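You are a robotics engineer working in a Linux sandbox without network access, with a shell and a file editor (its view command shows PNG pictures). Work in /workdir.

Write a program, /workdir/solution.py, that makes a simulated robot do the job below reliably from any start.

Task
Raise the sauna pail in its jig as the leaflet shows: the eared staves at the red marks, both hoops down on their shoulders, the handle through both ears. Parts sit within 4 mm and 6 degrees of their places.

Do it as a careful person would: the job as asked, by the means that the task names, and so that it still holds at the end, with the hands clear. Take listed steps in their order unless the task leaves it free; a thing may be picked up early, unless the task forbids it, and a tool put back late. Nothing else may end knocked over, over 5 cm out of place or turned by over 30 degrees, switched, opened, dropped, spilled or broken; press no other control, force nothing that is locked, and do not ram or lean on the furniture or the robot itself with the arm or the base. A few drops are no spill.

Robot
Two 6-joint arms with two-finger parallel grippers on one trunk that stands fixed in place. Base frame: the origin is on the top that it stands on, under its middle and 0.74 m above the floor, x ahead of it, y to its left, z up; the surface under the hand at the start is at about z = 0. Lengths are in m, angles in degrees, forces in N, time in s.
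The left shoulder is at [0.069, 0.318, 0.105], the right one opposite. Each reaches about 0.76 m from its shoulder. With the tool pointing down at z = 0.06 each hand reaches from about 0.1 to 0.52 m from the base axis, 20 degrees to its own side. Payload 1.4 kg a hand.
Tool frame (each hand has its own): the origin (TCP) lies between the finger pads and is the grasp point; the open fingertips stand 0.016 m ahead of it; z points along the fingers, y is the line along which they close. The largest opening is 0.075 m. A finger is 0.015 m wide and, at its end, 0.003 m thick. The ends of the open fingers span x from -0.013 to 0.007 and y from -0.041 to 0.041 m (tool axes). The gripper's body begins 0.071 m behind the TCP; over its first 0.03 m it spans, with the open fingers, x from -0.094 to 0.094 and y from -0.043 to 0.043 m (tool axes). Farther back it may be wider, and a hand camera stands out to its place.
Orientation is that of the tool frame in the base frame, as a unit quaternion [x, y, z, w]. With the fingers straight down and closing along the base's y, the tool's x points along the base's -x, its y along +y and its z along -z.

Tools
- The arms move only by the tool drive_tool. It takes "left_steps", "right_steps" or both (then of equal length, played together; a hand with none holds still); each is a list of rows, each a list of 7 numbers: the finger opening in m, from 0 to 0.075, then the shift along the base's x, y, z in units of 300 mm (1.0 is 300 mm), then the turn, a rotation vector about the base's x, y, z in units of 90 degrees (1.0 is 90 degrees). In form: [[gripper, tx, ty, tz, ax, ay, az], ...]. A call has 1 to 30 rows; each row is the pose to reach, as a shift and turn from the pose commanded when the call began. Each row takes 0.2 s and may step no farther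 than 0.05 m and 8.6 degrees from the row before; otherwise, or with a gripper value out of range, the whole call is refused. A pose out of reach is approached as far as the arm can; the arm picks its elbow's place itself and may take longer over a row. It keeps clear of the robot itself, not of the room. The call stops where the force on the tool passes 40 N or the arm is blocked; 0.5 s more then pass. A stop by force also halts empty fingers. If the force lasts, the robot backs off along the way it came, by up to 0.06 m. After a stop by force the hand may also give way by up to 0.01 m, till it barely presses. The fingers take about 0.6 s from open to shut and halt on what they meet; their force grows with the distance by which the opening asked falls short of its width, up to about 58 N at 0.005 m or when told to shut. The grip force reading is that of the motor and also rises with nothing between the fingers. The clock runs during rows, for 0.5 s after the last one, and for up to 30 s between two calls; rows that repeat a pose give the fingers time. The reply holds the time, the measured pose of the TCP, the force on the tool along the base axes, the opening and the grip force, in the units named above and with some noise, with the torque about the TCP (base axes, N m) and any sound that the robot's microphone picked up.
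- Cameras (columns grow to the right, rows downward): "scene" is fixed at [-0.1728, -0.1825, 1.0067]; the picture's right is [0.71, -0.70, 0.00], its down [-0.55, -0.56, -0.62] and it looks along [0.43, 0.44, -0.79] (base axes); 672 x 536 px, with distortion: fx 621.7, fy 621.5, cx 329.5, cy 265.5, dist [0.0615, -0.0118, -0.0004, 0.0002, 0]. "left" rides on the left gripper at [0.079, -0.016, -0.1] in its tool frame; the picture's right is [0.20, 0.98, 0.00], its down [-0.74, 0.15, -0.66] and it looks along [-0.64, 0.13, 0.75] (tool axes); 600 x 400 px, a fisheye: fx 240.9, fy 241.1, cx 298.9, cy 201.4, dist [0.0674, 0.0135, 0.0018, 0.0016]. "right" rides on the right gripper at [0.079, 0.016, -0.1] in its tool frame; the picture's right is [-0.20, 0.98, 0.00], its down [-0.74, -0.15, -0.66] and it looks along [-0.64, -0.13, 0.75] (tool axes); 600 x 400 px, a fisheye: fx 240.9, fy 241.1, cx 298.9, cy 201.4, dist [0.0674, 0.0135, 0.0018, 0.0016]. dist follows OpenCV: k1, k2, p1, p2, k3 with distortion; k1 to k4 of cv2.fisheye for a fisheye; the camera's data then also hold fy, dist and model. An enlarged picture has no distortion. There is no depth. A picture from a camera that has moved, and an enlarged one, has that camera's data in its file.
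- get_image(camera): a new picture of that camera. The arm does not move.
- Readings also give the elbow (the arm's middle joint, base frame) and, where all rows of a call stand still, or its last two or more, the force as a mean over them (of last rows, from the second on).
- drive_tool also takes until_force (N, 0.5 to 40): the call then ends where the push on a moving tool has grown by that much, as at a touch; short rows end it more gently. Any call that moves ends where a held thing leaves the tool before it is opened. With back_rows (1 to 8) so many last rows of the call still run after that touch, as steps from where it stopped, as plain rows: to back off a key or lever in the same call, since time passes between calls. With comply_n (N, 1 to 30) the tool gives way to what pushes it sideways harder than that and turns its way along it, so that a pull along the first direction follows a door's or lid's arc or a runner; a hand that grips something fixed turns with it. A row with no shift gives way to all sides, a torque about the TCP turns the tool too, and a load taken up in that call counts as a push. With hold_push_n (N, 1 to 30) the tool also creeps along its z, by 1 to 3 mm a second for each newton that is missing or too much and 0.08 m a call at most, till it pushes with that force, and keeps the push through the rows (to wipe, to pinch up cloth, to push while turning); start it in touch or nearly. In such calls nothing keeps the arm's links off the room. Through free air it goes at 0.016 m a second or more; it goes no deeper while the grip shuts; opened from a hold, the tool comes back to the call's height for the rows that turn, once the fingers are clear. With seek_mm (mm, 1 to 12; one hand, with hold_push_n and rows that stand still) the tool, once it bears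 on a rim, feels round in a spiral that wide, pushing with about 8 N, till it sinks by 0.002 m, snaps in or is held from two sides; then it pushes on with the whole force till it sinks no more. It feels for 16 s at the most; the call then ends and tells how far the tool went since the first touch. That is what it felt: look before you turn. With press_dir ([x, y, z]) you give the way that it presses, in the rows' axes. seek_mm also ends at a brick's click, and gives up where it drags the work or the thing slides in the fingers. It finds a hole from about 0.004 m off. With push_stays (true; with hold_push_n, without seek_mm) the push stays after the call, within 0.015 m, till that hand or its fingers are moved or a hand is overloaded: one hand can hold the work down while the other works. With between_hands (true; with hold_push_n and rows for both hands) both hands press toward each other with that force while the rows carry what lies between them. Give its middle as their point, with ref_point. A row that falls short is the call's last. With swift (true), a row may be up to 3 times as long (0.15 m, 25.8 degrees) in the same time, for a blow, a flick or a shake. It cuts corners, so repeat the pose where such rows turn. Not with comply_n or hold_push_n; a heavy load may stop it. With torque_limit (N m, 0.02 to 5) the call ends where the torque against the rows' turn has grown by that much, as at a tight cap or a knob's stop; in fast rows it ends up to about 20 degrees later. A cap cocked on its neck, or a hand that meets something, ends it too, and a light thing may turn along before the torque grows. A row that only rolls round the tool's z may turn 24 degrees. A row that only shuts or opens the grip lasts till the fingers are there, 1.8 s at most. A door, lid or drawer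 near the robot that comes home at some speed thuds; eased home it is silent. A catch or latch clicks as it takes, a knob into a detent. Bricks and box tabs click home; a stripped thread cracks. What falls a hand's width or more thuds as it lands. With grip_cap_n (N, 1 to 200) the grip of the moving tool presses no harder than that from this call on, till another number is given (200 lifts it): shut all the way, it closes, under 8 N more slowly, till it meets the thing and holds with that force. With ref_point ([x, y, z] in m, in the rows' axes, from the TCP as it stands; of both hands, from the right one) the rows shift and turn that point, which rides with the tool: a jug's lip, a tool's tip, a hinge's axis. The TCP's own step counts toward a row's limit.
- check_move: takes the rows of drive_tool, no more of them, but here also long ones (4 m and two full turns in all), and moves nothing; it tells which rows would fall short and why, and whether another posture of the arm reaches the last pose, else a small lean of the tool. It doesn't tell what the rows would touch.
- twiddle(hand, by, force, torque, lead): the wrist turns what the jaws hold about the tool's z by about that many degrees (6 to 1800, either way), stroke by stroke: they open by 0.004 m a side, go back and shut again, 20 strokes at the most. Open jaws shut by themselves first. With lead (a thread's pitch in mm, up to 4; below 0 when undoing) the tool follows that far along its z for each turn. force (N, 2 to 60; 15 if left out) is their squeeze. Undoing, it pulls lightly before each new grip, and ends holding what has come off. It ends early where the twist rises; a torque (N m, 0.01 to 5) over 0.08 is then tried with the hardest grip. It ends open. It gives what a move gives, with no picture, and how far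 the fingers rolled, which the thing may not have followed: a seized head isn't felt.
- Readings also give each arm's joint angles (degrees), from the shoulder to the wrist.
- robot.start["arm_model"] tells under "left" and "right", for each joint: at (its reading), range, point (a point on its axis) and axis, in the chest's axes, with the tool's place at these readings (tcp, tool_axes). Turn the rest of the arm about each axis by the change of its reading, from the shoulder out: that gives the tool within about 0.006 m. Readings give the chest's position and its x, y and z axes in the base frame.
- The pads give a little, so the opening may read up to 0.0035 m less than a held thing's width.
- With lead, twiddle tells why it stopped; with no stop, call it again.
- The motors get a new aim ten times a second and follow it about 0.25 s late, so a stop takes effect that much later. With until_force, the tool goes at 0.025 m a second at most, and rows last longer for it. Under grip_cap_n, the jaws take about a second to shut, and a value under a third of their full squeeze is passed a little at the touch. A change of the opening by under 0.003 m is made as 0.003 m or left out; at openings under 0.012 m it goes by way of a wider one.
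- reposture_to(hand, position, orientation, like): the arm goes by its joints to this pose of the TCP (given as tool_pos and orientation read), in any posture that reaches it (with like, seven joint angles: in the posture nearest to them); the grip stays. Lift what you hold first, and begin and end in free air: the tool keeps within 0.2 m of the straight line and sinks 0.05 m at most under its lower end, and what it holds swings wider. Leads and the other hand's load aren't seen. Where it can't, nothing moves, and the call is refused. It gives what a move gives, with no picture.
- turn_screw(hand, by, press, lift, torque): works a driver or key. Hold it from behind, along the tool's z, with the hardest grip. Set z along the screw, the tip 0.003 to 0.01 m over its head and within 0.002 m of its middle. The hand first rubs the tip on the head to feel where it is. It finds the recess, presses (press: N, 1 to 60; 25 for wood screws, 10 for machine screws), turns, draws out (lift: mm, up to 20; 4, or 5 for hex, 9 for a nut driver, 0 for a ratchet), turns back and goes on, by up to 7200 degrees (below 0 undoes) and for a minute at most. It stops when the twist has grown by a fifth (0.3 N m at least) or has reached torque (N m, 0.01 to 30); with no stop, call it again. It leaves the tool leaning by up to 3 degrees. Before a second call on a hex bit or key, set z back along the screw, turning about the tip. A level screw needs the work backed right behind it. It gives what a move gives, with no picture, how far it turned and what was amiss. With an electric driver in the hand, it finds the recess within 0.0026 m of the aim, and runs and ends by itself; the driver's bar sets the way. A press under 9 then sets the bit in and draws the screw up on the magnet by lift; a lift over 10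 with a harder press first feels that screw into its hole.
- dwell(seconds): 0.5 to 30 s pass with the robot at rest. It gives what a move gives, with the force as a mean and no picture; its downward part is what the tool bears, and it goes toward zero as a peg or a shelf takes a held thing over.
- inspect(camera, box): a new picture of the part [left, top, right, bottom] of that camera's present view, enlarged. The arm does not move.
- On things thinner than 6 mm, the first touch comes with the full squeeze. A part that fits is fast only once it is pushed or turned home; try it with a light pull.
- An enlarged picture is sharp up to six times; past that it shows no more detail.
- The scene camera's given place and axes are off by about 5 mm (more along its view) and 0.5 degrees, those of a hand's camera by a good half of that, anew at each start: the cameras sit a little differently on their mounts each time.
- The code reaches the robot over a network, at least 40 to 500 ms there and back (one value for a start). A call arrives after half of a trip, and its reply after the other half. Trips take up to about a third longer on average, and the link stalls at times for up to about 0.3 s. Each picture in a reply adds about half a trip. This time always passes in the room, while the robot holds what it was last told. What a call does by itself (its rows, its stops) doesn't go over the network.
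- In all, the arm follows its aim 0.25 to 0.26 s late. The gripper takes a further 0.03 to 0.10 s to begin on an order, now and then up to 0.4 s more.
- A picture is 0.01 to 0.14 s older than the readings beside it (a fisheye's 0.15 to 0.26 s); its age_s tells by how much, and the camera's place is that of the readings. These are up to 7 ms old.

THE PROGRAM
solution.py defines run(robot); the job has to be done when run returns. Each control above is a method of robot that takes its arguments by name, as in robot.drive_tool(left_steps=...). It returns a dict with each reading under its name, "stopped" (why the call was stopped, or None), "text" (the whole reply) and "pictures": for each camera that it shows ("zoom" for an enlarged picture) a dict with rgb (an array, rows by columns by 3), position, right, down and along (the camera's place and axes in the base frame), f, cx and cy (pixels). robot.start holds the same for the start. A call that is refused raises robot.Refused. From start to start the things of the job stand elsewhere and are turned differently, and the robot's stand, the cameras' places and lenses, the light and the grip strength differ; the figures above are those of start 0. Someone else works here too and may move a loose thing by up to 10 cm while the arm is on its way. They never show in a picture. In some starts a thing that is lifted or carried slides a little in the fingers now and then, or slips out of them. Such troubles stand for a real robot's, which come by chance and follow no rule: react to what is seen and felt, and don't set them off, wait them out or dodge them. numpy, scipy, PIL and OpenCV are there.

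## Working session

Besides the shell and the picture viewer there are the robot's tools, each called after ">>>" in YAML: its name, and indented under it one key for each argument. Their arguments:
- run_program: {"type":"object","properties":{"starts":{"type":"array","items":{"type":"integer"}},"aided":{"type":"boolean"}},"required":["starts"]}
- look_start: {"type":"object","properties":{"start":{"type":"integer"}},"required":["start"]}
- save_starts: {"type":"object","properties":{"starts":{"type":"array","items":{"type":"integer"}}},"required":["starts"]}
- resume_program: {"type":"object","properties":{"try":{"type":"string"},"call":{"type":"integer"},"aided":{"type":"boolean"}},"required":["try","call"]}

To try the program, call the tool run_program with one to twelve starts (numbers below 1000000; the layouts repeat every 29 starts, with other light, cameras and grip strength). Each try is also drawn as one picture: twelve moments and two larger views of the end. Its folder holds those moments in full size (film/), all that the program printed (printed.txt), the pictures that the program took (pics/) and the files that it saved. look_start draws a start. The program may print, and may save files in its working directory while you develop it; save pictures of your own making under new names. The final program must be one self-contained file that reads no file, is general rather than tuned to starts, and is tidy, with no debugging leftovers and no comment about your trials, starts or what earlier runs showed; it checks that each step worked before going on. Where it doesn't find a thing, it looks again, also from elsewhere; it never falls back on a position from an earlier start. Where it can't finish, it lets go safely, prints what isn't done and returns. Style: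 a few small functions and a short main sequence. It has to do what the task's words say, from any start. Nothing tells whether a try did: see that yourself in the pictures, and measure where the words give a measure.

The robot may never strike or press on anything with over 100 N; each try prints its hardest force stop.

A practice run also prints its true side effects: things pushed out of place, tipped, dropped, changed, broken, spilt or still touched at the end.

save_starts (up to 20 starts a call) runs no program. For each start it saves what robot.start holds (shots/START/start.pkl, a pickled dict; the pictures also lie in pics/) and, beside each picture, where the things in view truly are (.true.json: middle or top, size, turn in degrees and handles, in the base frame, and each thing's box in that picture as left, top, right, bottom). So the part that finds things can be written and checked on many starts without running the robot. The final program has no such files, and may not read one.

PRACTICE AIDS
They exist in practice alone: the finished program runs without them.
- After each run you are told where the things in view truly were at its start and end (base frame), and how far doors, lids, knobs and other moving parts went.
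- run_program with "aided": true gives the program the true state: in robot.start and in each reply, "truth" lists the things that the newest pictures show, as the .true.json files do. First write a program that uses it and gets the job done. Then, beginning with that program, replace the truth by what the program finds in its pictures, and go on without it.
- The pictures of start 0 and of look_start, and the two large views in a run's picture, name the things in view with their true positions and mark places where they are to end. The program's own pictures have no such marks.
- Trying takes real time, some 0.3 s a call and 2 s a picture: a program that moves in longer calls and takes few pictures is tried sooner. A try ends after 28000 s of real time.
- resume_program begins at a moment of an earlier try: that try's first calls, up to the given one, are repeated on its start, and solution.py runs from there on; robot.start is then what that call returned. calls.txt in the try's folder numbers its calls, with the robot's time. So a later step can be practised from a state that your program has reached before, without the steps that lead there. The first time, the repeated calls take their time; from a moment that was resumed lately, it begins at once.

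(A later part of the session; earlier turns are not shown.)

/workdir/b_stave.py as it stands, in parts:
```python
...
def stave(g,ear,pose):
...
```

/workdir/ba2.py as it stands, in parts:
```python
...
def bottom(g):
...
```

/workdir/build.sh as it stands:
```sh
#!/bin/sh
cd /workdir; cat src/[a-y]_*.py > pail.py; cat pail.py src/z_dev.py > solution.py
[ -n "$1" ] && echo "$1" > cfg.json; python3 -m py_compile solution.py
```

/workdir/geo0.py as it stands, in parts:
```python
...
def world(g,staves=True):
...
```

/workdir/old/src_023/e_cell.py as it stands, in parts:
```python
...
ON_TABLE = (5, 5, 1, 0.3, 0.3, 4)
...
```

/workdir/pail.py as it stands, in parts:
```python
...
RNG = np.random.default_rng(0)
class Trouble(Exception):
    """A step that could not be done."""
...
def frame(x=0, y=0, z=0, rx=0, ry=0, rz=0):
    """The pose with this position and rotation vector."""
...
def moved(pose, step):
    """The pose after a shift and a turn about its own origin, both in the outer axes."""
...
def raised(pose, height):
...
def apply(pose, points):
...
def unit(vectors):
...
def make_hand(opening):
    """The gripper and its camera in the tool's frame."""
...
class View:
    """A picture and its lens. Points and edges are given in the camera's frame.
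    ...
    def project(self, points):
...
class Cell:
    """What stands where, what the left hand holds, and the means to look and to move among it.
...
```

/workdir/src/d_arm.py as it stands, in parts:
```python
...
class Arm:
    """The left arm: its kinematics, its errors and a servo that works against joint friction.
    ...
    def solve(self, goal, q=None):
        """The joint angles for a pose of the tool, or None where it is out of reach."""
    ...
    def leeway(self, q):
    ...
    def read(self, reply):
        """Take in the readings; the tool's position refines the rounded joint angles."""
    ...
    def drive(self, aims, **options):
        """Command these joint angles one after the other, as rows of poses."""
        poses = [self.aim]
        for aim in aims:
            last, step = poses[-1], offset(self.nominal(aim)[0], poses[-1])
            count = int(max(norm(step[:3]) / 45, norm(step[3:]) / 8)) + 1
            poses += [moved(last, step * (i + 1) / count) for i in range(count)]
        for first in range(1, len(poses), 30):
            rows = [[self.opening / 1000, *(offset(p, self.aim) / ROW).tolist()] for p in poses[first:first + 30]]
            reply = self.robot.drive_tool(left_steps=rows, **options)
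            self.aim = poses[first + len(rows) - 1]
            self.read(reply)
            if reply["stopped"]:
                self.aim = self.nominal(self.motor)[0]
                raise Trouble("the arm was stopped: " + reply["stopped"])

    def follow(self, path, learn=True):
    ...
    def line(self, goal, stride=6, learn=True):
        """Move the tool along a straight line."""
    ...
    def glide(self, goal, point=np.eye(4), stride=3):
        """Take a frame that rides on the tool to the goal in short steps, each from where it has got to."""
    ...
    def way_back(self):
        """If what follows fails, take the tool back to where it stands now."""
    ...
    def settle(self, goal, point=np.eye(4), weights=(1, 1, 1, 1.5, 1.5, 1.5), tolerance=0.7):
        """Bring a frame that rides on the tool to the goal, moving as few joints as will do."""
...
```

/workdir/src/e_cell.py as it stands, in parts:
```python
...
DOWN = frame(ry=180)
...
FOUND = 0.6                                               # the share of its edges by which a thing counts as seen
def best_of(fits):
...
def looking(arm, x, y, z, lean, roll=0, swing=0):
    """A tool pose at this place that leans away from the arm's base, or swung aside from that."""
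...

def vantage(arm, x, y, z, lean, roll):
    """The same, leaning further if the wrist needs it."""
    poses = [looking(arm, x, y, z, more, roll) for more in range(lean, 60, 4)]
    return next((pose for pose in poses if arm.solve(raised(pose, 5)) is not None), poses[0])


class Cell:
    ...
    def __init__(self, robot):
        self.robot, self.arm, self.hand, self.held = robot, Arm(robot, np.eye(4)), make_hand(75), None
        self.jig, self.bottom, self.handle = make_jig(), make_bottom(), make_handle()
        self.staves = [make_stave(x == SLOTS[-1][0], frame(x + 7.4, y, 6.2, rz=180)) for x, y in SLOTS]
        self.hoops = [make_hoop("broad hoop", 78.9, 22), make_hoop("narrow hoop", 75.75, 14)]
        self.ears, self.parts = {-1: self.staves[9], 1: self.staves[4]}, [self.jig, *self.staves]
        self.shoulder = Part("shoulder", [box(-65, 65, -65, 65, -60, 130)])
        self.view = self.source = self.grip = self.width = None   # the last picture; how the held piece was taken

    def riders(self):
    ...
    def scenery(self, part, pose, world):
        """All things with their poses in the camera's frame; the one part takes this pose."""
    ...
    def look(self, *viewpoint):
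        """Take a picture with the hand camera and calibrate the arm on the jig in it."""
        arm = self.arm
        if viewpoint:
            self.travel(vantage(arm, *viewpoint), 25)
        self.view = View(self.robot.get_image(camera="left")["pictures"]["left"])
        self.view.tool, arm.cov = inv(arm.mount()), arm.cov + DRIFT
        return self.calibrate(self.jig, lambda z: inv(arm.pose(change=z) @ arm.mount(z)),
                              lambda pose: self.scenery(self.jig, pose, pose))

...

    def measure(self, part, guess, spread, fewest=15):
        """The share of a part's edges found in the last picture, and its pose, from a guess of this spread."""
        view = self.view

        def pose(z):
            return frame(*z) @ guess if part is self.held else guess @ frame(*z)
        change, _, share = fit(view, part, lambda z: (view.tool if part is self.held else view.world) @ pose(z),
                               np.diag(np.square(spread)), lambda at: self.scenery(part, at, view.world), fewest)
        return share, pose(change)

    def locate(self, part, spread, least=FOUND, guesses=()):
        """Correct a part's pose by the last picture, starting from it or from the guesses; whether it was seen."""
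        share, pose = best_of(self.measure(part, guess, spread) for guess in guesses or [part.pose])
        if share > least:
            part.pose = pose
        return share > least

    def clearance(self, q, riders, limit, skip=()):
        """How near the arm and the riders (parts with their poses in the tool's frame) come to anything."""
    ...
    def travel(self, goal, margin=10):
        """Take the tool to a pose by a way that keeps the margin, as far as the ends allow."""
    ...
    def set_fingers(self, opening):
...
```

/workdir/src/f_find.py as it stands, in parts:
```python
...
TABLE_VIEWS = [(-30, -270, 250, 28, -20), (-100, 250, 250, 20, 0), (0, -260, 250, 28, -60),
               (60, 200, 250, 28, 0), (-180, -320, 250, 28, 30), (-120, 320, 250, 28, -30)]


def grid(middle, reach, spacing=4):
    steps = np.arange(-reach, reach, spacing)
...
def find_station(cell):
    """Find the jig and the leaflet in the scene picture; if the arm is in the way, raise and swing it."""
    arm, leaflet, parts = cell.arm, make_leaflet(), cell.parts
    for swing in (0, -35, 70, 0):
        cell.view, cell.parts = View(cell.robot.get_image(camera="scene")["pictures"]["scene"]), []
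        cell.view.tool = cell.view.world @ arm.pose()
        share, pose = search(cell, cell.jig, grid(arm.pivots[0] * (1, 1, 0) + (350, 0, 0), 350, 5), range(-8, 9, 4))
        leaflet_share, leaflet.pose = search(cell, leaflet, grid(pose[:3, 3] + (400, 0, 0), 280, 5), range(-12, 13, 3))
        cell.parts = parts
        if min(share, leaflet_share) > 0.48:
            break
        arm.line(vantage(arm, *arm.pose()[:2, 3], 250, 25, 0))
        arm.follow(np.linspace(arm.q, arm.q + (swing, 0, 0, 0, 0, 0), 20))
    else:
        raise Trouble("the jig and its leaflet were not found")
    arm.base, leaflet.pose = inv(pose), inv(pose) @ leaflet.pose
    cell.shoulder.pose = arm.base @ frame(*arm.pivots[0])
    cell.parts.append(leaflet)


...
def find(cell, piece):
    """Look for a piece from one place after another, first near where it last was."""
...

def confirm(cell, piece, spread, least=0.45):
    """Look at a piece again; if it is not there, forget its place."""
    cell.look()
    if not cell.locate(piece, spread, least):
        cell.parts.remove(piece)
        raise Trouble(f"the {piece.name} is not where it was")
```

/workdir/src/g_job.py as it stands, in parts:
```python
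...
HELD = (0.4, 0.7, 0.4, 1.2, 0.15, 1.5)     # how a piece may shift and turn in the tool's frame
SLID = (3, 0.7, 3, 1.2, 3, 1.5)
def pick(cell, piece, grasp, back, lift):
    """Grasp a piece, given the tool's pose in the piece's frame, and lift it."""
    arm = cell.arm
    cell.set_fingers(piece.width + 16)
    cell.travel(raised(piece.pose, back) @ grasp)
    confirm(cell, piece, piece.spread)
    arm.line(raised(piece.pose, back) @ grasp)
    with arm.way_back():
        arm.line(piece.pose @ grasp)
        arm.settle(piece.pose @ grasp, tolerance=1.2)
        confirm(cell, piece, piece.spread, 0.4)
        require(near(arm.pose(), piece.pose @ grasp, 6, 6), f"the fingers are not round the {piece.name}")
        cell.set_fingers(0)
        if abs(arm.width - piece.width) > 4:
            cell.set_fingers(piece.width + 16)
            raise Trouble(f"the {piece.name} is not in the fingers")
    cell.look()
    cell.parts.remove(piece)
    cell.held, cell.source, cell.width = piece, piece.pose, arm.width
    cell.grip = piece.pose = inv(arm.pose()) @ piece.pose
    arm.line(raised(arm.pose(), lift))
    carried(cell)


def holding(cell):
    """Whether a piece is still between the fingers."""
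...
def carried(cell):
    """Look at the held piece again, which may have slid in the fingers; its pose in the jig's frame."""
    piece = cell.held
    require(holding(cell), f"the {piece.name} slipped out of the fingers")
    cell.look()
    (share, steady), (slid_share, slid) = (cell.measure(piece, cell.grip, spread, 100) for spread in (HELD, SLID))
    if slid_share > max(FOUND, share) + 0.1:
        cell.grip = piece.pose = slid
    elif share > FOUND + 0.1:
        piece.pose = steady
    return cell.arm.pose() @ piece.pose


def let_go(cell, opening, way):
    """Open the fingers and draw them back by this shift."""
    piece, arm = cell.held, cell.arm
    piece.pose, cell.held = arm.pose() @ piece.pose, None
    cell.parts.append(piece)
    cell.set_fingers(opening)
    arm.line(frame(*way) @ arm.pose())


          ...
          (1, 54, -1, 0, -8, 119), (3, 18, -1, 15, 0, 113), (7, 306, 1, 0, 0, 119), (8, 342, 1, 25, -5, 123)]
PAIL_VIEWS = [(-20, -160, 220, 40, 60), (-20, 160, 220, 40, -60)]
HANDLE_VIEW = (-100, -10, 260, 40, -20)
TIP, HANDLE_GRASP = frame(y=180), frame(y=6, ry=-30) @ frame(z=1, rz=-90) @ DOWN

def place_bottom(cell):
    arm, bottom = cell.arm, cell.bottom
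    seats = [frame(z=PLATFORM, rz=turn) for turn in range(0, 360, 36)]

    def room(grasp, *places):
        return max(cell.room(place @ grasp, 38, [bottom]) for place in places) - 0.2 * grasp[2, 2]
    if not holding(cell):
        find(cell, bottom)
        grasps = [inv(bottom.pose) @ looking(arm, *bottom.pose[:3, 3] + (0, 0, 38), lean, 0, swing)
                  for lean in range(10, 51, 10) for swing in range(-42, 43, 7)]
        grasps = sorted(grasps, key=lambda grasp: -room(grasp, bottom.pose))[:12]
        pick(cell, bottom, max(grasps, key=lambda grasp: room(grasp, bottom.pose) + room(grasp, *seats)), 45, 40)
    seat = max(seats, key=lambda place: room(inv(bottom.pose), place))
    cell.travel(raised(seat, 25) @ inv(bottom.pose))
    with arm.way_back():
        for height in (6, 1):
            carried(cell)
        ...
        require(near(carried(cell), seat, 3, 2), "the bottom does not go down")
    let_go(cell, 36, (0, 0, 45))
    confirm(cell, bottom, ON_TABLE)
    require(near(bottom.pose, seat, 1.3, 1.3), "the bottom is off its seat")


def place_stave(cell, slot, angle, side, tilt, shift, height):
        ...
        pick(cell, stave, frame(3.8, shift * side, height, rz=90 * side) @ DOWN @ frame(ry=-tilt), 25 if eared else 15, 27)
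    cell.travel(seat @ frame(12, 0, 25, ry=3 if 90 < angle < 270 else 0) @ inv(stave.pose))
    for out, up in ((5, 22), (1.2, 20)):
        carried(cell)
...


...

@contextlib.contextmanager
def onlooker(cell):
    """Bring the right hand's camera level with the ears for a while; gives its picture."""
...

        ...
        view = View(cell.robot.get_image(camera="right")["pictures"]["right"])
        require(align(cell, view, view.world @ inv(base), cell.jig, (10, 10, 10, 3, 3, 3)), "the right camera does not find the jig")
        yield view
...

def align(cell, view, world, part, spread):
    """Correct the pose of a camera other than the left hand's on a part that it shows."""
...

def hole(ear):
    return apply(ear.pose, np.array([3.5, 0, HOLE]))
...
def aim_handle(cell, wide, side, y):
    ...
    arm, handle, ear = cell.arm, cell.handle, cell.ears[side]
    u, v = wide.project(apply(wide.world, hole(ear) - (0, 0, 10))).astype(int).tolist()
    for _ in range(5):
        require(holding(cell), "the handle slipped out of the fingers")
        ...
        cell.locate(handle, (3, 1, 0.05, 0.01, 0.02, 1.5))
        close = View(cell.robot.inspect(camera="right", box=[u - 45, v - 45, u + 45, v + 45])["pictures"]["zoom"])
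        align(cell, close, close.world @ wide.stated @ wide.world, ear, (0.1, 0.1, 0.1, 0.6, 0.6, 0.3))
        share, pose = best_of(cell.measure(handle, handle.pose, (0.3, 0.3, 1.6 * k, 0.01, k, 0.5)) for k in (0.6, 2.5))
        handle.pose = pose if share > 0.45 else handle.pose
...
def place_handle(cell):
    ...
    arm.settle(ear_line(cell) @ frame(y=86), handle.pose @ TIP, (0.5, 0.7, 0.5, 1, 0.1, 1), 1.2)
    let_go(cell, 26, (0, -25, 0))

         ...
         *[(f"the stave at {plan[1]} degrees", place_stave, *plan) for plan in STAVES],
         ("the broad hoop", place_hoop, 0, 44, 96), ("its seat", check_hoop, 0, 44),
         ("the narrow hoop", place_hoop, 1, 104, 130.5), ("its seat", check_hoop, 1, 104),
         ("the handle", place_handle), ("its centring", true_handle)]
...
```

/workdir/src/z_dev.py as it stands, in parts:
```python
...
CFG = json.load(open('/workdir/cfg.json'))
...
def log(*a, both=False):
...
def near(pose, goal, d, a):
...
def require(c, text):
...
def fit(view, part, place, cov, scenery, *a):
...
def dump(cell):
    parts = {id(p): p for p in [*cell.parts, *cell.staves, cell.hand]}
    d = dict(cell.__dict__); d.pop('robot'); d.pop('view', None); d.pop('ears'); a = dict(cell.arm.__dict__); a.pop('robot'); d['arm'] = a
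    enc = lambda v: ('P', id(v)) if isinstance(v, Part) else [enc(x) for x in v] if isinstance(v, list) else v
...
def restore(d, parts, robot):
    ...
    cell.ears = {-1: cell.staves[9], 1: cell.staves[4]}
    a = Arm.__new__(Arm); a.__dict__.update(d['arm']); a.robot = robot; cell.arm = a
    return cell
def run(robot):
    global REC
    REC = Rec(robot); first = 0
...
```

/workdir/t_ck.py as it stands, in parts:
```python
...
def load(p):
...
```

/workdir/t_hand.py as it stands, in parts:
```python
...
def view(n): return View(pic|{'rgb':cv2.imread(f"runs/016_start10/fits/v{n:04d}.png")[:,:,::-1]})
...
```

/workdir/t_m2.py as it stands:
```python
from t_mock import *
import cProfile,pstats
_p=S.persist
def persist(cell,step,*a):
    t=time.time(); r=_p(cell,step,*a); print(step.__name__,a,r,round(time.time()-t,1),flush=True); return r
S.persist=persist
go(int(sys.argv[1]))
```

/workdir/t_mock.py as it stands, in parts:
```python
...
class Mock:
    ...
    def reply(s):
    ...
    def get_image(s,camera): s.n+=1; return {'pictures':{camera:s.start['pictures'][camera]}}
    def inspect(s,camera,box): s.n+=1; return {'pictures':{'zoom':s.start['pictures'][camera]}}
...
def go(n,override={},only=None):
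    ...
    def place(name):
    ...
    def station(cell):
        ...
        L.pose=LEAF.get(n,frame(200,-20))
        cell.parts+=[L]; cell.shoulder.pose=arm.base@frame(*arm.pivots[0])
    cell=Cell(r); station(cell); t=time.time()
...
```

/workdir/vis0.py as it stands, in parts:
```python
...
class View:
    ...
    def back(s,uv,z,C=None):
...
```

```bash
cd /workdir; python3 - <<'E'
import re
def sub(f,a,b):
    s=open(f).read(); assert s.count(a)==1,(f,a,s.count(a)); open(f,'w').write(s.replace(a,b))
# arm
sub('src/d_arm.py','''                raise Trouble("the arm was stopped: " + reply["stopped"])
''','''                return require(abs(self.motor - aims[-1]).max() < 5, "the arm was stopped: " + reply["stopped"])
''')
# cell
sub('src/e_cell.py','''def vantage(arm, x, y, z, lean, roll):
    """The same, leaning further if the wrist needs it."""
    poses = [looking(arm, x, y, z, more, roll) for more in range(lean, 60, 4)]
    return next((pose for pose in poses if arm.solve(raised(pose, 5)) is not None), poses[0])
''','''def reachable(arm, goal, point=np.eye(4)):
    """The goal for a frame that rides on the tool, leaned away from the arm's base as far as the wrist needs."""
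    x, y = unit(goal[:2, 3] - apply(arm.base, arm.pivots[0])[:2])
    poses = (moved(goal, lean * np.array([0, 0, 0, y, -x, 0])) for lean in range(40))
    return next((pose for pose in poses if arm.solve(raised(pose, 5) @ inv(point)) is not None), goal)
''')
sub('src/e_cell.py','self.travel(vantage(arm, *viewpoint), 25)','self.travel(reachable(arm, looking(arm, *viewpoint)), 25)')
sub('src/f_find.py','arm.line(vantage(arm, *arm.pose()[:2, 3], 250, 25, 0))','arm.line(reachable(arm, looking(arm, *arm.pose()[:2, 3], 250, 25)))')
sub('src/e_cell.py','''        self.view = self.source = self.grip = self.width = None   # the last picture; how the held piece was taken
''','''        self.view = self.scene = View(robot.start["pictures"]["scene"])
        self.source = self.grip = self.width = None       # where and how the held piece was taken
''')
sub('src/e_cell.py','''    def measure(self, part, guess, spread, fewest=15):
''','''    def align(self, view, world, part, spread):
        """Adopt a picture of another camera, whose pose is corrected on a part that it shows."""
        self.view, view.tool = view, world @ self.arm.pose()
        change, _, share = fit(view, part, lambda z: frame(*z) @ world @ part.pose, np.diag(np.square(spread)),
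                               lambda pose: self.scenery(part, pose, pose @ inv(part.pose)))
        view.world = frame(*change) @ world
        view.tool = view.world @ self.arm.pose()
        return share > 0.45

    def enlarge(self, camera, wide, point, half, part, spread):
        """The same for an enlarged picture round a point, of a camera that has not moved since its wide one."""
        u, v = wide.project(apply(wide.world, point)).astype(int).tolist()
        close = View(self.robot.inspect(camera=camera, box=[u - half, v - half, u + half, v + half])["pictures"]["zoom"])
        return self.align(close, close.world @ wide.stated @ wide.world, part, spread)

    def overview(self, point):
        return self.enlarge("scene", self.scene, point, 110, self.jig, (0.1, 0.1, 3, 0.05, 0.05, 0.1))

    def measure(self, part, guess, spread, fewest=15):
''')
sub('src/e_cell.py','''        share, pose = best_of(self.measure(part, guess, spread) for guess in guesses or [part.pose])
''','''        share, pose = best_of(self.measure(part, guess, spread, 70) for guess in guesses or [part.pose])
''')
sub('src/f_find.py','''    arm.base, leaflet.pose = inv(pose), inv(pose) @ leaflet.pose
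''','''    arm.base, leaflet.pose, cell.scene.world = inv(pose), inv(pose) @ leaflet.pose, cell.view.world @ pose
''')
s=open('src/f_find.py').read(); i=s.index('def confirm(')
open('src/f_find.py','w').write(s[:i]+'''def confirm(cell, piece, least):
    """Look at a piece again; if it ought to show and does not, forget its place."""
    cell.look()
    share, pose = cell.measure(piece, piece.pose, piece.spread, 70)
    if share > least:
        piece.pose = pose
    elif share:
        cell.parts.remove(piece)
        raise Trouble(f"the {piece.name} is not where it was")


def seated(cell, piece, seat, spread, distance, angle, guesses, viewpoints=((), *PAIL_VIEWS)):
    """Whether some picture, of the hand's or of the scene camera, shows a piece this near its seat."""
    for viewpoint in viewpoints:
        for picture in (lambda: cell.look(*viewpoint), lambda: cell.overview(seat[:3, 3])):
            if picture() and cell.locate(piece, spread, 0.45, guesses) and near(piece.pose, seat, distance, angle):
                return True
    return False
''')
sub('src/f_find.py','''(-120, 320, 250, 28, -30)]
''','''(-120, 320, 250, 28, -30)]
PAIL_VIEWS = [(-20, -160, 220, 40, 60), (-20, 160, 220, 40, -40)]
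HANDLE_VIEW = (-100, -10, 260, 40, -20)
''')
g='src/g_job.py'
sub(g,'''PAIL_VIEWS = [(-20, -160, 220, 40, 60), (-20, 160, 220, 40, -60)]
HANDLE_VIEW = (-100, -10, 260, 40, -20)
''','''# A hoop's way over the ears (shift along them, height, tilt): tilted, it is hooked over one ear first.
HOOKING = [(-4, 228, 6), (-4, 216, 6), (-4, 199, 6), (3, 199, 6), (2, 189, 0), (0, 178, 0), (0, 143, 0)]
''')
sub(g,'''    cell.travel(raised(piece.pose, back) @ grasp)
    confirm(cell, piece, piece.spread)
    arm.line(raised(piece.pose, back) @ grasp)
''','''    cell.travel(reachable(arm, raised(piece.pose, back) @ grasp))
    confirm(cell, piece, 0.45)
    arm.line(reachable(arm, raised(piece.pose, back) @ grasp))
''')
sub(g,"confirm(cell, piece, piece.spread, 0.4)","confirm(cell, piece, 0.4)")
sub(g,'''    arm.line(raised(arm.pose(), lift))
    carried(cell)
''','''    arm.line(over(cell, cell.source, 0, 0, lift) @ inv(piece.pose))
    carried(cell)
    arm.line(over(cell, cell.source, 0, 0, lift) @ inv(piece.pose))


def over(cell, place, *shift):
    """A pose of the held piece that is shifted from a place, and leans if it has to."""
    return reachable(cell.arm, place @ frame(*shift), cell.held.pose)
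''')
sub(g,'''    (share, steady), (slid_share, slid) = (cell.measure(piece, cell.grip, spread, 100) for spread in (HELD, SLID))
    if slid_share > max(FOUND, share) + 0.1:
        cell.grip = piece.pose = slid
    elif share > FOUND + 0.1:
        piece.pose = steady
    return cell.arm.pose() @ piece.pose
''','''    own, tool = cell.view, cell.arm.pose()
    if piece in cell.staves:                              # the hand's camera sees them only edge-on
        cell.overview(apply(tool @ piece.pose, piece.middle))
    share, _ = cell.measure(piece, cell.grip, HELD, 100)
    slid_share, slid = best_of(cell.measure(piece, inv(tool) @ raised(tool @ cell.grip, -depth), SLID, 100)
                               for depth in (0, 6, 12))
    if slid_share > max(0.45, share) + 0.1:
        cell.grip = piece.pose = slid
    cell.view = own
    share, steady = cell.measure(piece, cell.grip, HELD, 100)
    if share > FOUND:
        piece.pose = steady
    return tool @ piece.pose


def lower(cell, seat, height, out=0):
    """Lower the held piece onto its seat; where it catches on an edge, try again a little aside."""
    arm, piece = cell.arm, cell.held
    for x, y in ((0, 0), (1.2, 0), (0.6, 1.5), (-1, 0), (0.6, -1.5)):
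        carried(cell)
        above, low = over(cell, seat, out + x, y, height), seat @ frame(out / 2 + x, y, 3)
        arm.settle(above, piece.pose, (1, 1, 0.5, 1.2, 1.2, 1))
        if near(carried(cell), above, 3, 2.5):
            arm.line(low @ inv(piece.pose), 2, False)
            if near(carried(cell), low, 4, 3):
                return arm.line(raised(seat, -1) @ inv(piece.pose), 2, False)
            arm.glide(above, piece.pose, 4)
    raise Trouble(f"the {piece.name} does not go down")
''')
sub(g,'''    confirm(cell, bottom, ON_TABLE)
    require(near(bottom.pose, seat, 1.3, 1.3), "the bottom is off its seat")
''','''    confirm(cell, bottom, 0.45)
    require(near(bottom.pose, seat, 1.3, 1.3), "the bottom is off its seat")
''')
s=open(g).read(); i=s.index('    cell.travel(seat @ frame(12, 0, 25'); j=s.index('@contextlib.contextmanager\ndef onlooker')
s=s[:i]+'''    cell.travel(over(cell, seat, 12, 0, 28) @ inv(stave.pose))
    carried(cell)
    arm.settle(over(cell, seat, 5, 0, 23), stave.pose, (1, 1, 0.5, 1.2, 1.2, 1), 1)
    lower(cell, seat, 20, 1)
    let_go(cell, 20, 30 if eared else 22)
    require(seated(cell, stave, seat, (1, 1, 1, 1, 1, 2), 3, 4, [stave.pose]), f"the {stave.name} is off its seat")


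def place_hoop(cell, which, release):
    arm, hoop = cell.arm, cell.hoops[which]
    aside = RNG.uniform(-1.5, 1.5) if holding(cell) else 0          # a further try takes a slightly other way
    if not holding(cell):
        find(cell, hoop)
        pinch = frame(hoop.inner + 0.9, 6, hoop.height + 8, rz=-90) @ DOWN @ frame(ry=-38)
        poses = [frame(*hoop.pose[:3, 3], rz=turn) for turn in range(0, 360, 15)]
        hoop.pose = max(poses, key=lambda pose: cell.room(pose @ pinch, 18, [hoop]))
        pick(cell, hoop, pinch, 20, 30)
    way = [frame(aside, y, z, rx=tilt) @ frame(rz=145) for y, z, tilt in (*HOOKING, (0, release, 0))]
    cell.travel(way[0] @ inv(hoop.pose), 12)
    with arm.way_back():
        for pose in way[1:]:
            carried(cell)
            arm.glide(pose, hoop.pose)
            if pose is way[1] or pose is way[-2]:
                arm.settle(pose, hoop.pose, (1, 1, 0.4, 1, 1, 0.1), 0.5)
    let_go(cell, 6, 35)


def seat_hoop(cell, which, shoulder):
    """A hoop falls the last of its way; if it hangs, press it down with the fingertips below either ear."""
    arm, hoop, seat = cell.arm, cell.hoops[which], frame(z=shoulder)
    if seated(cell, hoop, seat, (0.5, 0.5, 3, 1, 1, 0.01), 3.5, 3, [raised(seat, z) for z in range(0, 50, 8)], PAIL_VIEWS):
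        return
    cell.set_fingers(0)
    for side in cell.ears:
        tip = frame(0, side * (hoop.inner - 0.5), shoulder + hoop.height, rx=-side * 40) @ frame(ry=-40)
        tool = tip @ frame(0, side * 3, 16) @ DOWN
        above = raised(tool, hoop.pose[2, 3] - shoulder + 12)
        cell.travel(frame(y=side * 8) @ above)
        cell.look()
        arm.settle(above)
        with arm.way_back():
            arm.glide(raised(tool, -2))
        arm.line(frame(y=side * 8) @ above)
    raise Trouble(f"the {hoop.name} was not down")


'''+s[j:]
i=s.index('def align(cell'); j=s.index('def hole(ear)'); s=s[:i]+s[j:]
open(g,'w').write(s)
sub(g,'require(align(cell, view, view.world @ inv(base), cell.jig, (10, 10, 10, 3, 3, 3)), "the right camera does not find the jig")','require(cell.align(view, view.world @ inv(base), cell.jig, (10, 10, 10, 3, 3, 3)), "the right camera does not find the jig")')
sub(g,'''    u, v = wide.project(apply(wide.world, hole(ear) - (0, 0, 10))).astype(int).tolist()
''','')
sub(g,'''        close = View(cell.robot.inspect(camera="right", box=[u - 45, v - 45, u + 45, v + 45])["pictures"]["zoom"])
        align(cell, close, close.world @ wide.stated @ wide.world, ear, (0.1, 0.1, 0.1, 0.6, 0.6, 0.3))
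''','''        cell.enlarge("right", wide, hole(ear) - (0, 0, 10), 45, ear, (0.1, 0.1, 0.1, 0.6, 0.6, 0.3))
''')
sub(g,'''def let_go(cell, opening, way):
    """Open the fingers and draw them back by this shift."""''','''def let_go(cell, opening, up, aside=0):
    """Open the fingers and draw them back."""''')
sub(g,"arm.line(frame(*way) @ arm.pose())","arm.line(reachable(arm, frame(0, aside, up) @ arm.pose()))")
sub(g,"let_go(cell, 36, (0, 0, 45))","let_go(cell, 36, 45)")
sub(g,"let_go(cell, 26, (0, -25, 0))","let_go(cell, 26, 0, -25)")
sub(g,'''        piece = cell.held
        cell.travel(raised(cell.source, 30) @ inv(piece.pose))
        cell.arm.settle(raised(cell.source, 30), piece.pose)
        cell.arm.glide(cell.source, piece.pose)
        let_go(cell, piece.width + 12, (0, 0, 30))
''','''        cell.travel(over(cell, cell.source, 0, 0, 30) @ inv(cell.held.pose))
        lower(cell, cell.source, 26)
        let_go(cell, cell.held.width + 12, 30)
''')
sub(g,'''place_hoop, 0, 44, 96), ("its seat", check_hoop, 0, 44)''','''place_hoop, 0, 96), ("its seat", seat_hoop, 0, 44)''')
sub(g,'''place_hoop, 1, 104, 130.5), ("its seat", check_hoop, 1, 104)''','''place_hoop, 1, 130.5), ("its seat", seat_hoop, 1, 104)''')
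z='src/z_dev.py'
sub(z,"d.pop('view', None);","d.pop('view', None); sc = d.pop('scene'); d['scene_'] = {k: v for k, v in sc.__dict__.items() if k not in ('image', 'rgb', 'ov')};")
sub(z,"    a = Arm.__new__(Arm); a.__dict__.update(d['arm']); a.robot = robot; cell.arm = a\n","""    a = Arm.__new__(Arm); a.__dict__.update(d['arm']); a.robot = robot; cell.arm = a
    if 'scene_' in d: cell.scene = View.__new__(View); cell.scene.__dict__.update(d['scene_'])
    elif robot: cell.scene = View(robot.get_image(camera='scene')['pictures']['scene']); cell.scene.world = cell.scene.world @ inv(a.base)
""")
E
./build.sh '{"keep":0}'; cat > t_press.py <<'E'
from t_pic import *
for run in ('030_start2','030_start12'):
  cell=load(f'runs/{run}/ck15.pkl'); arm=cell.arm; cell.hand=make_hand(0)
  for which,shoulder in ((0,44),(1,104)):
    hoop=cell.hoops[which]; hoop.pose=frame(z=shoulder)
    for side in (-1,1):
      for out,lean in ((40,40),(35,30),(40,50),(30,40)):
        tip = frame(0, side * (hoop.inner - 0.5), shoulder + hoop.height, rx=-side * out) @ frame(ry=-lean)
        tool = tip @ frame(0, side * 3, 16) @ DOWN
        r=[]
        for p in (raised(tool,-2),frame(y=8*side)@raised(tool,12),frame(y=8*side)@raised(tool,50)):
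            q=arm.solve(p); r.append(None if q is None else (round(arm.leeway(q)),round(cell.clearance(q,[(cell.hand,np.eye(4))],30),1)))
        print(run,which,side,out,lean,r)
E
python3 t_press.py
```

```text
030_start2 0 -1 40 40 [(34, np.float64(-0.4)), (33, np.float64(-0.6)), (34, np.float64(-0.6))]
030_start2 0 -1 35 30 [(40, np.float64(-0.9)), (35, np.float64(6.5)), (26, np.float64(8.0))]
030_start2 0 -1 40 50 [(24, np.float64(-0.7)), (28, np.float64(-4.8)), (30, np.float64(-4.8))]
030_start2 0 -1 30 40 [(33, np.float64(-0.1)), (37, np.float64(-0.6)), (39, np.float64(-0.6))]
030_start2 0 1 40 40 [(30, np.float64(-0.9)), (25, np.float64(5.9)), (17, np.float64(8.2))]
030_start2 0 1 35 30 [(24, np.float64(-0.5)), (20, np.float64(6.5)), (11, np.float64(8.2))]
030_start2 0 1 40 50 [(30, np.float64(-1.2)), (29, np.float64(5.2)), (28, np.float64(6.6))]
030_start2 0 1 30 40 [(38, np.float64(-0.6)), (33, np.float64(6.0)), (25, np.float64(7.4))]
030_start2 1 -1 40 40 [(34, np.float64(-1.3)), (32, np.float64(-0.5)), (24, np.float64(-0.1))]
030_start2 1 -1 35 30 [(28, np.float64(-1.3)), (24, np.float64(4.2)), (15, np.float64(9.0))]
030_start2 1 -1 40 50 [(31, np.float64(-1.1)), (30, np.float64(-4.8)), (30, np.float64(-4.8))]
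030_start2 1 -1 30 40 [(40, np.float64(-1.3)), (36, np.float64(-0.5)), (27, np.float64(0.2))]
030_start2 1 1 40 40 [(18, np.float64(-1.3)), (14, np.float64(4.6)), (6, np.float64(8.7))]
030_start2 1 1 35 30 [(13, np.float64(-1.3)), (9, np.float64(4.9)), None]
030_start2 1 1 40 50 [(30, np.float64(-1.1)), (25, np.float64(4.4)), (17, np.float64(8.4))]
030_start2 1 1 30 40 [(26, np.float64(-1.3)), (22, np.float64(4.5)), (13, np.float64(9.0))]
030_start12 0 -1 40 40 [(34, np.float64(-0.3)), (34, np.float64(1.0)), (30, np.float64(1.5))]
030_start12 0 -1 35 30 [(39, np.float64(-0.9)), (34, np.float64(6.8)), (25, np.float64(8.0))]
030_start12 0 -1 40 50 [(27, np.float64(-0.6)), (28, np.float64(-3.7)), (28, np.float64(-3.7))]
030_start12 0 -1 30 40 [(33, np.float64(-1.2)), (38, np.float64(0.5)), (36, np.float64(0.4))]
030_start12 0 1 40 40 [(30, np.float64(-0.6)), (25, np.float64(6.2)), (17, np.float64(8.3))]
030_start12 0 1 35 30 [(27, np.float64(-0.1)), (23, np.float64(6.6)), (14, np.float64(8.1))]
030_start12 0 1 40 50 [(27, np.float64(-0.8)), (27, np.float64(5.7)), (24, np.float64(7.1))]
030_start12 0 1 30 40 [(38, np.float64(-0.3)), (34, np.float64(6.5)), (25, np.float64(7.8))]
030_start12 1 -1 40 40 [(32, np.float64(-1.3)), (27, np.float64(0.5)), (19, np.float64(2.1))]
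030_start12 1 -1 35 30 [(27, np.float64(-1.3)), (23, np.float64(4.9)), (14, np.float64(9.2))]
030_start12 1 -1 40 50 [(29, np.float64(-1.1)), (28, np.float64(-3.7)), (28, np.float64(-3.7))]
030_start12 1 -1 30 40 [(37, np.float64(-1.3)), (33, np.float64(0.5)), (25, np.float64(3.0))]
030_start12 1 1 40 40 [(18, np.float64(-1.3)), (14, np.float64(4.9)), (5, np.float64(9.3))]
030_start12 1 1 35 30 [(15, np.float64(-1.3)), (11, np.float64(4.9)), (3, np.float64(9.7))]
030_start12 1 1 40 50 [(26, np.float64(-1.1)), (21, np.float64(4.4)), (13, np.float64(9.0))]
030_start12 1 1 30 40 [(26, np.float64(-1.3)), (22, np.float64(4.9)), (13, np.float64(9.6))]
```

```bash
cd /workdir; python3 - <<'E'
def sub(f,a,b):
    s=open(f).read(); assert s.count(a)==1,(f,a,s.count(a)); open(f,'w').write(s.replace(a,b))
g='src/g_job.py'
sub(g,'rx=-side * 40) @ frame(ry=-40)','rx=-side * 32) @ frame(ry=-31)')
sub(g,'''        with arm.way_back():
            arm.glide(raised(tool, -2))
''','''        arm.line(raised(tool, -1), 3, False)
''')
sub('t_mock.py',"cell.parts+=[L];","cell.parts+=[L]; cell.scene.world=cell.scene.world@inv(arm.base);")
E
./build.sh '{"keep":0}'; time python3 t_m2.py 2 2>&1 | tail -30
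```

```text
calibrate_arm () True 1.8
  bottom at [179. 307.] lean 30.0 room -0.13
place_bottom () True 7.3
place_stave (4, 90, -1, 38, 4, 145) True 6.5
place_stave (9, 270, 1, 45, 8, 145) True 5.3
place_stave (0, 126, -1, 40, -7, 122) True 2.5
place_stave (6, 234, 1, 42, -9, 123) True 2.9
place_stave (5, 198, -1, -5, 0, 113) True 6.7
place_stave (2, 162, -1, 25, -5, 123) True 3.2
place_stave (1, 54, -1, 0, -8, 119) True 2.6
place_stave (3, 18, -1, 15, 0, 113) True 3.3
place_stave (7, 306, 1, 0, 0, 119) True 3.1
place_stave (8, 342, 1, 25, -5, 123) True 3.0
place_hoop (0, 96) True 6.5
seat_hoop (0, 44) True 1.3
place_hoop (1, 130.5) True 3.8
seat_hoop (1, 104) True 1.2
place_handle () True 2.1
Trouble: the handle does not lie midway in upright ears
Trouble: the handle does not lie midway in upright ears
Trouble: the handle does not lie midway in upright ears
Trouble: the handle does not lie midway in upright ears
true_handle () False 12.3
FAILED 2 its centring
put_back () True 0.0
start 2 calls 906 rows 3996 time 75
real	1m16.203s
user	1m15.752s
sys	0m0.270s
```

```bash
cd /workdir; cat > x_snap.py <<'E'
SNAP = []
_measure = Cell.measure
def measure(s, part, guess, spread, fewest=15):
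    r = _measure(s, part, guess, spread, fewest)
    al = [*s.staves, s.bottom, *s.hoops, s.handle]
    if part in al:
        SNAP.append(dict(n=s.view.n, part=al.index(part), held=s.held is part, guess=guess, spread=spread, r=r, world=s.view.world, tool=s.view.tool, width=s.arm.width,
                         poses=[p.pose for p in al], there=[p in s.parts for p in al], grip=s.grip, fisheye=s.view.fisheye))
        pickle.dump(SNAP[-1], open('snap.pkl', 'ab'))
    return r
Cell.measure = measure
_seated = seated; FORCED = set()
def seated(cell, piece, *a):
    r = _seated(cell, piece, *a)
    if CFG.get('force') and piece in cell.hoops and piece not in FORCED and int(abs(cell.arm.base[0, 3]) * 1000) % CFG['force'] == 0:
        FORCED.add(piece); log('   forced press', r, both=True); return False
    return r
E
./build.sh '{"keep":0,"extra":"/workdir/x_snap.py","force":3}'
```

```text
(no output)
```

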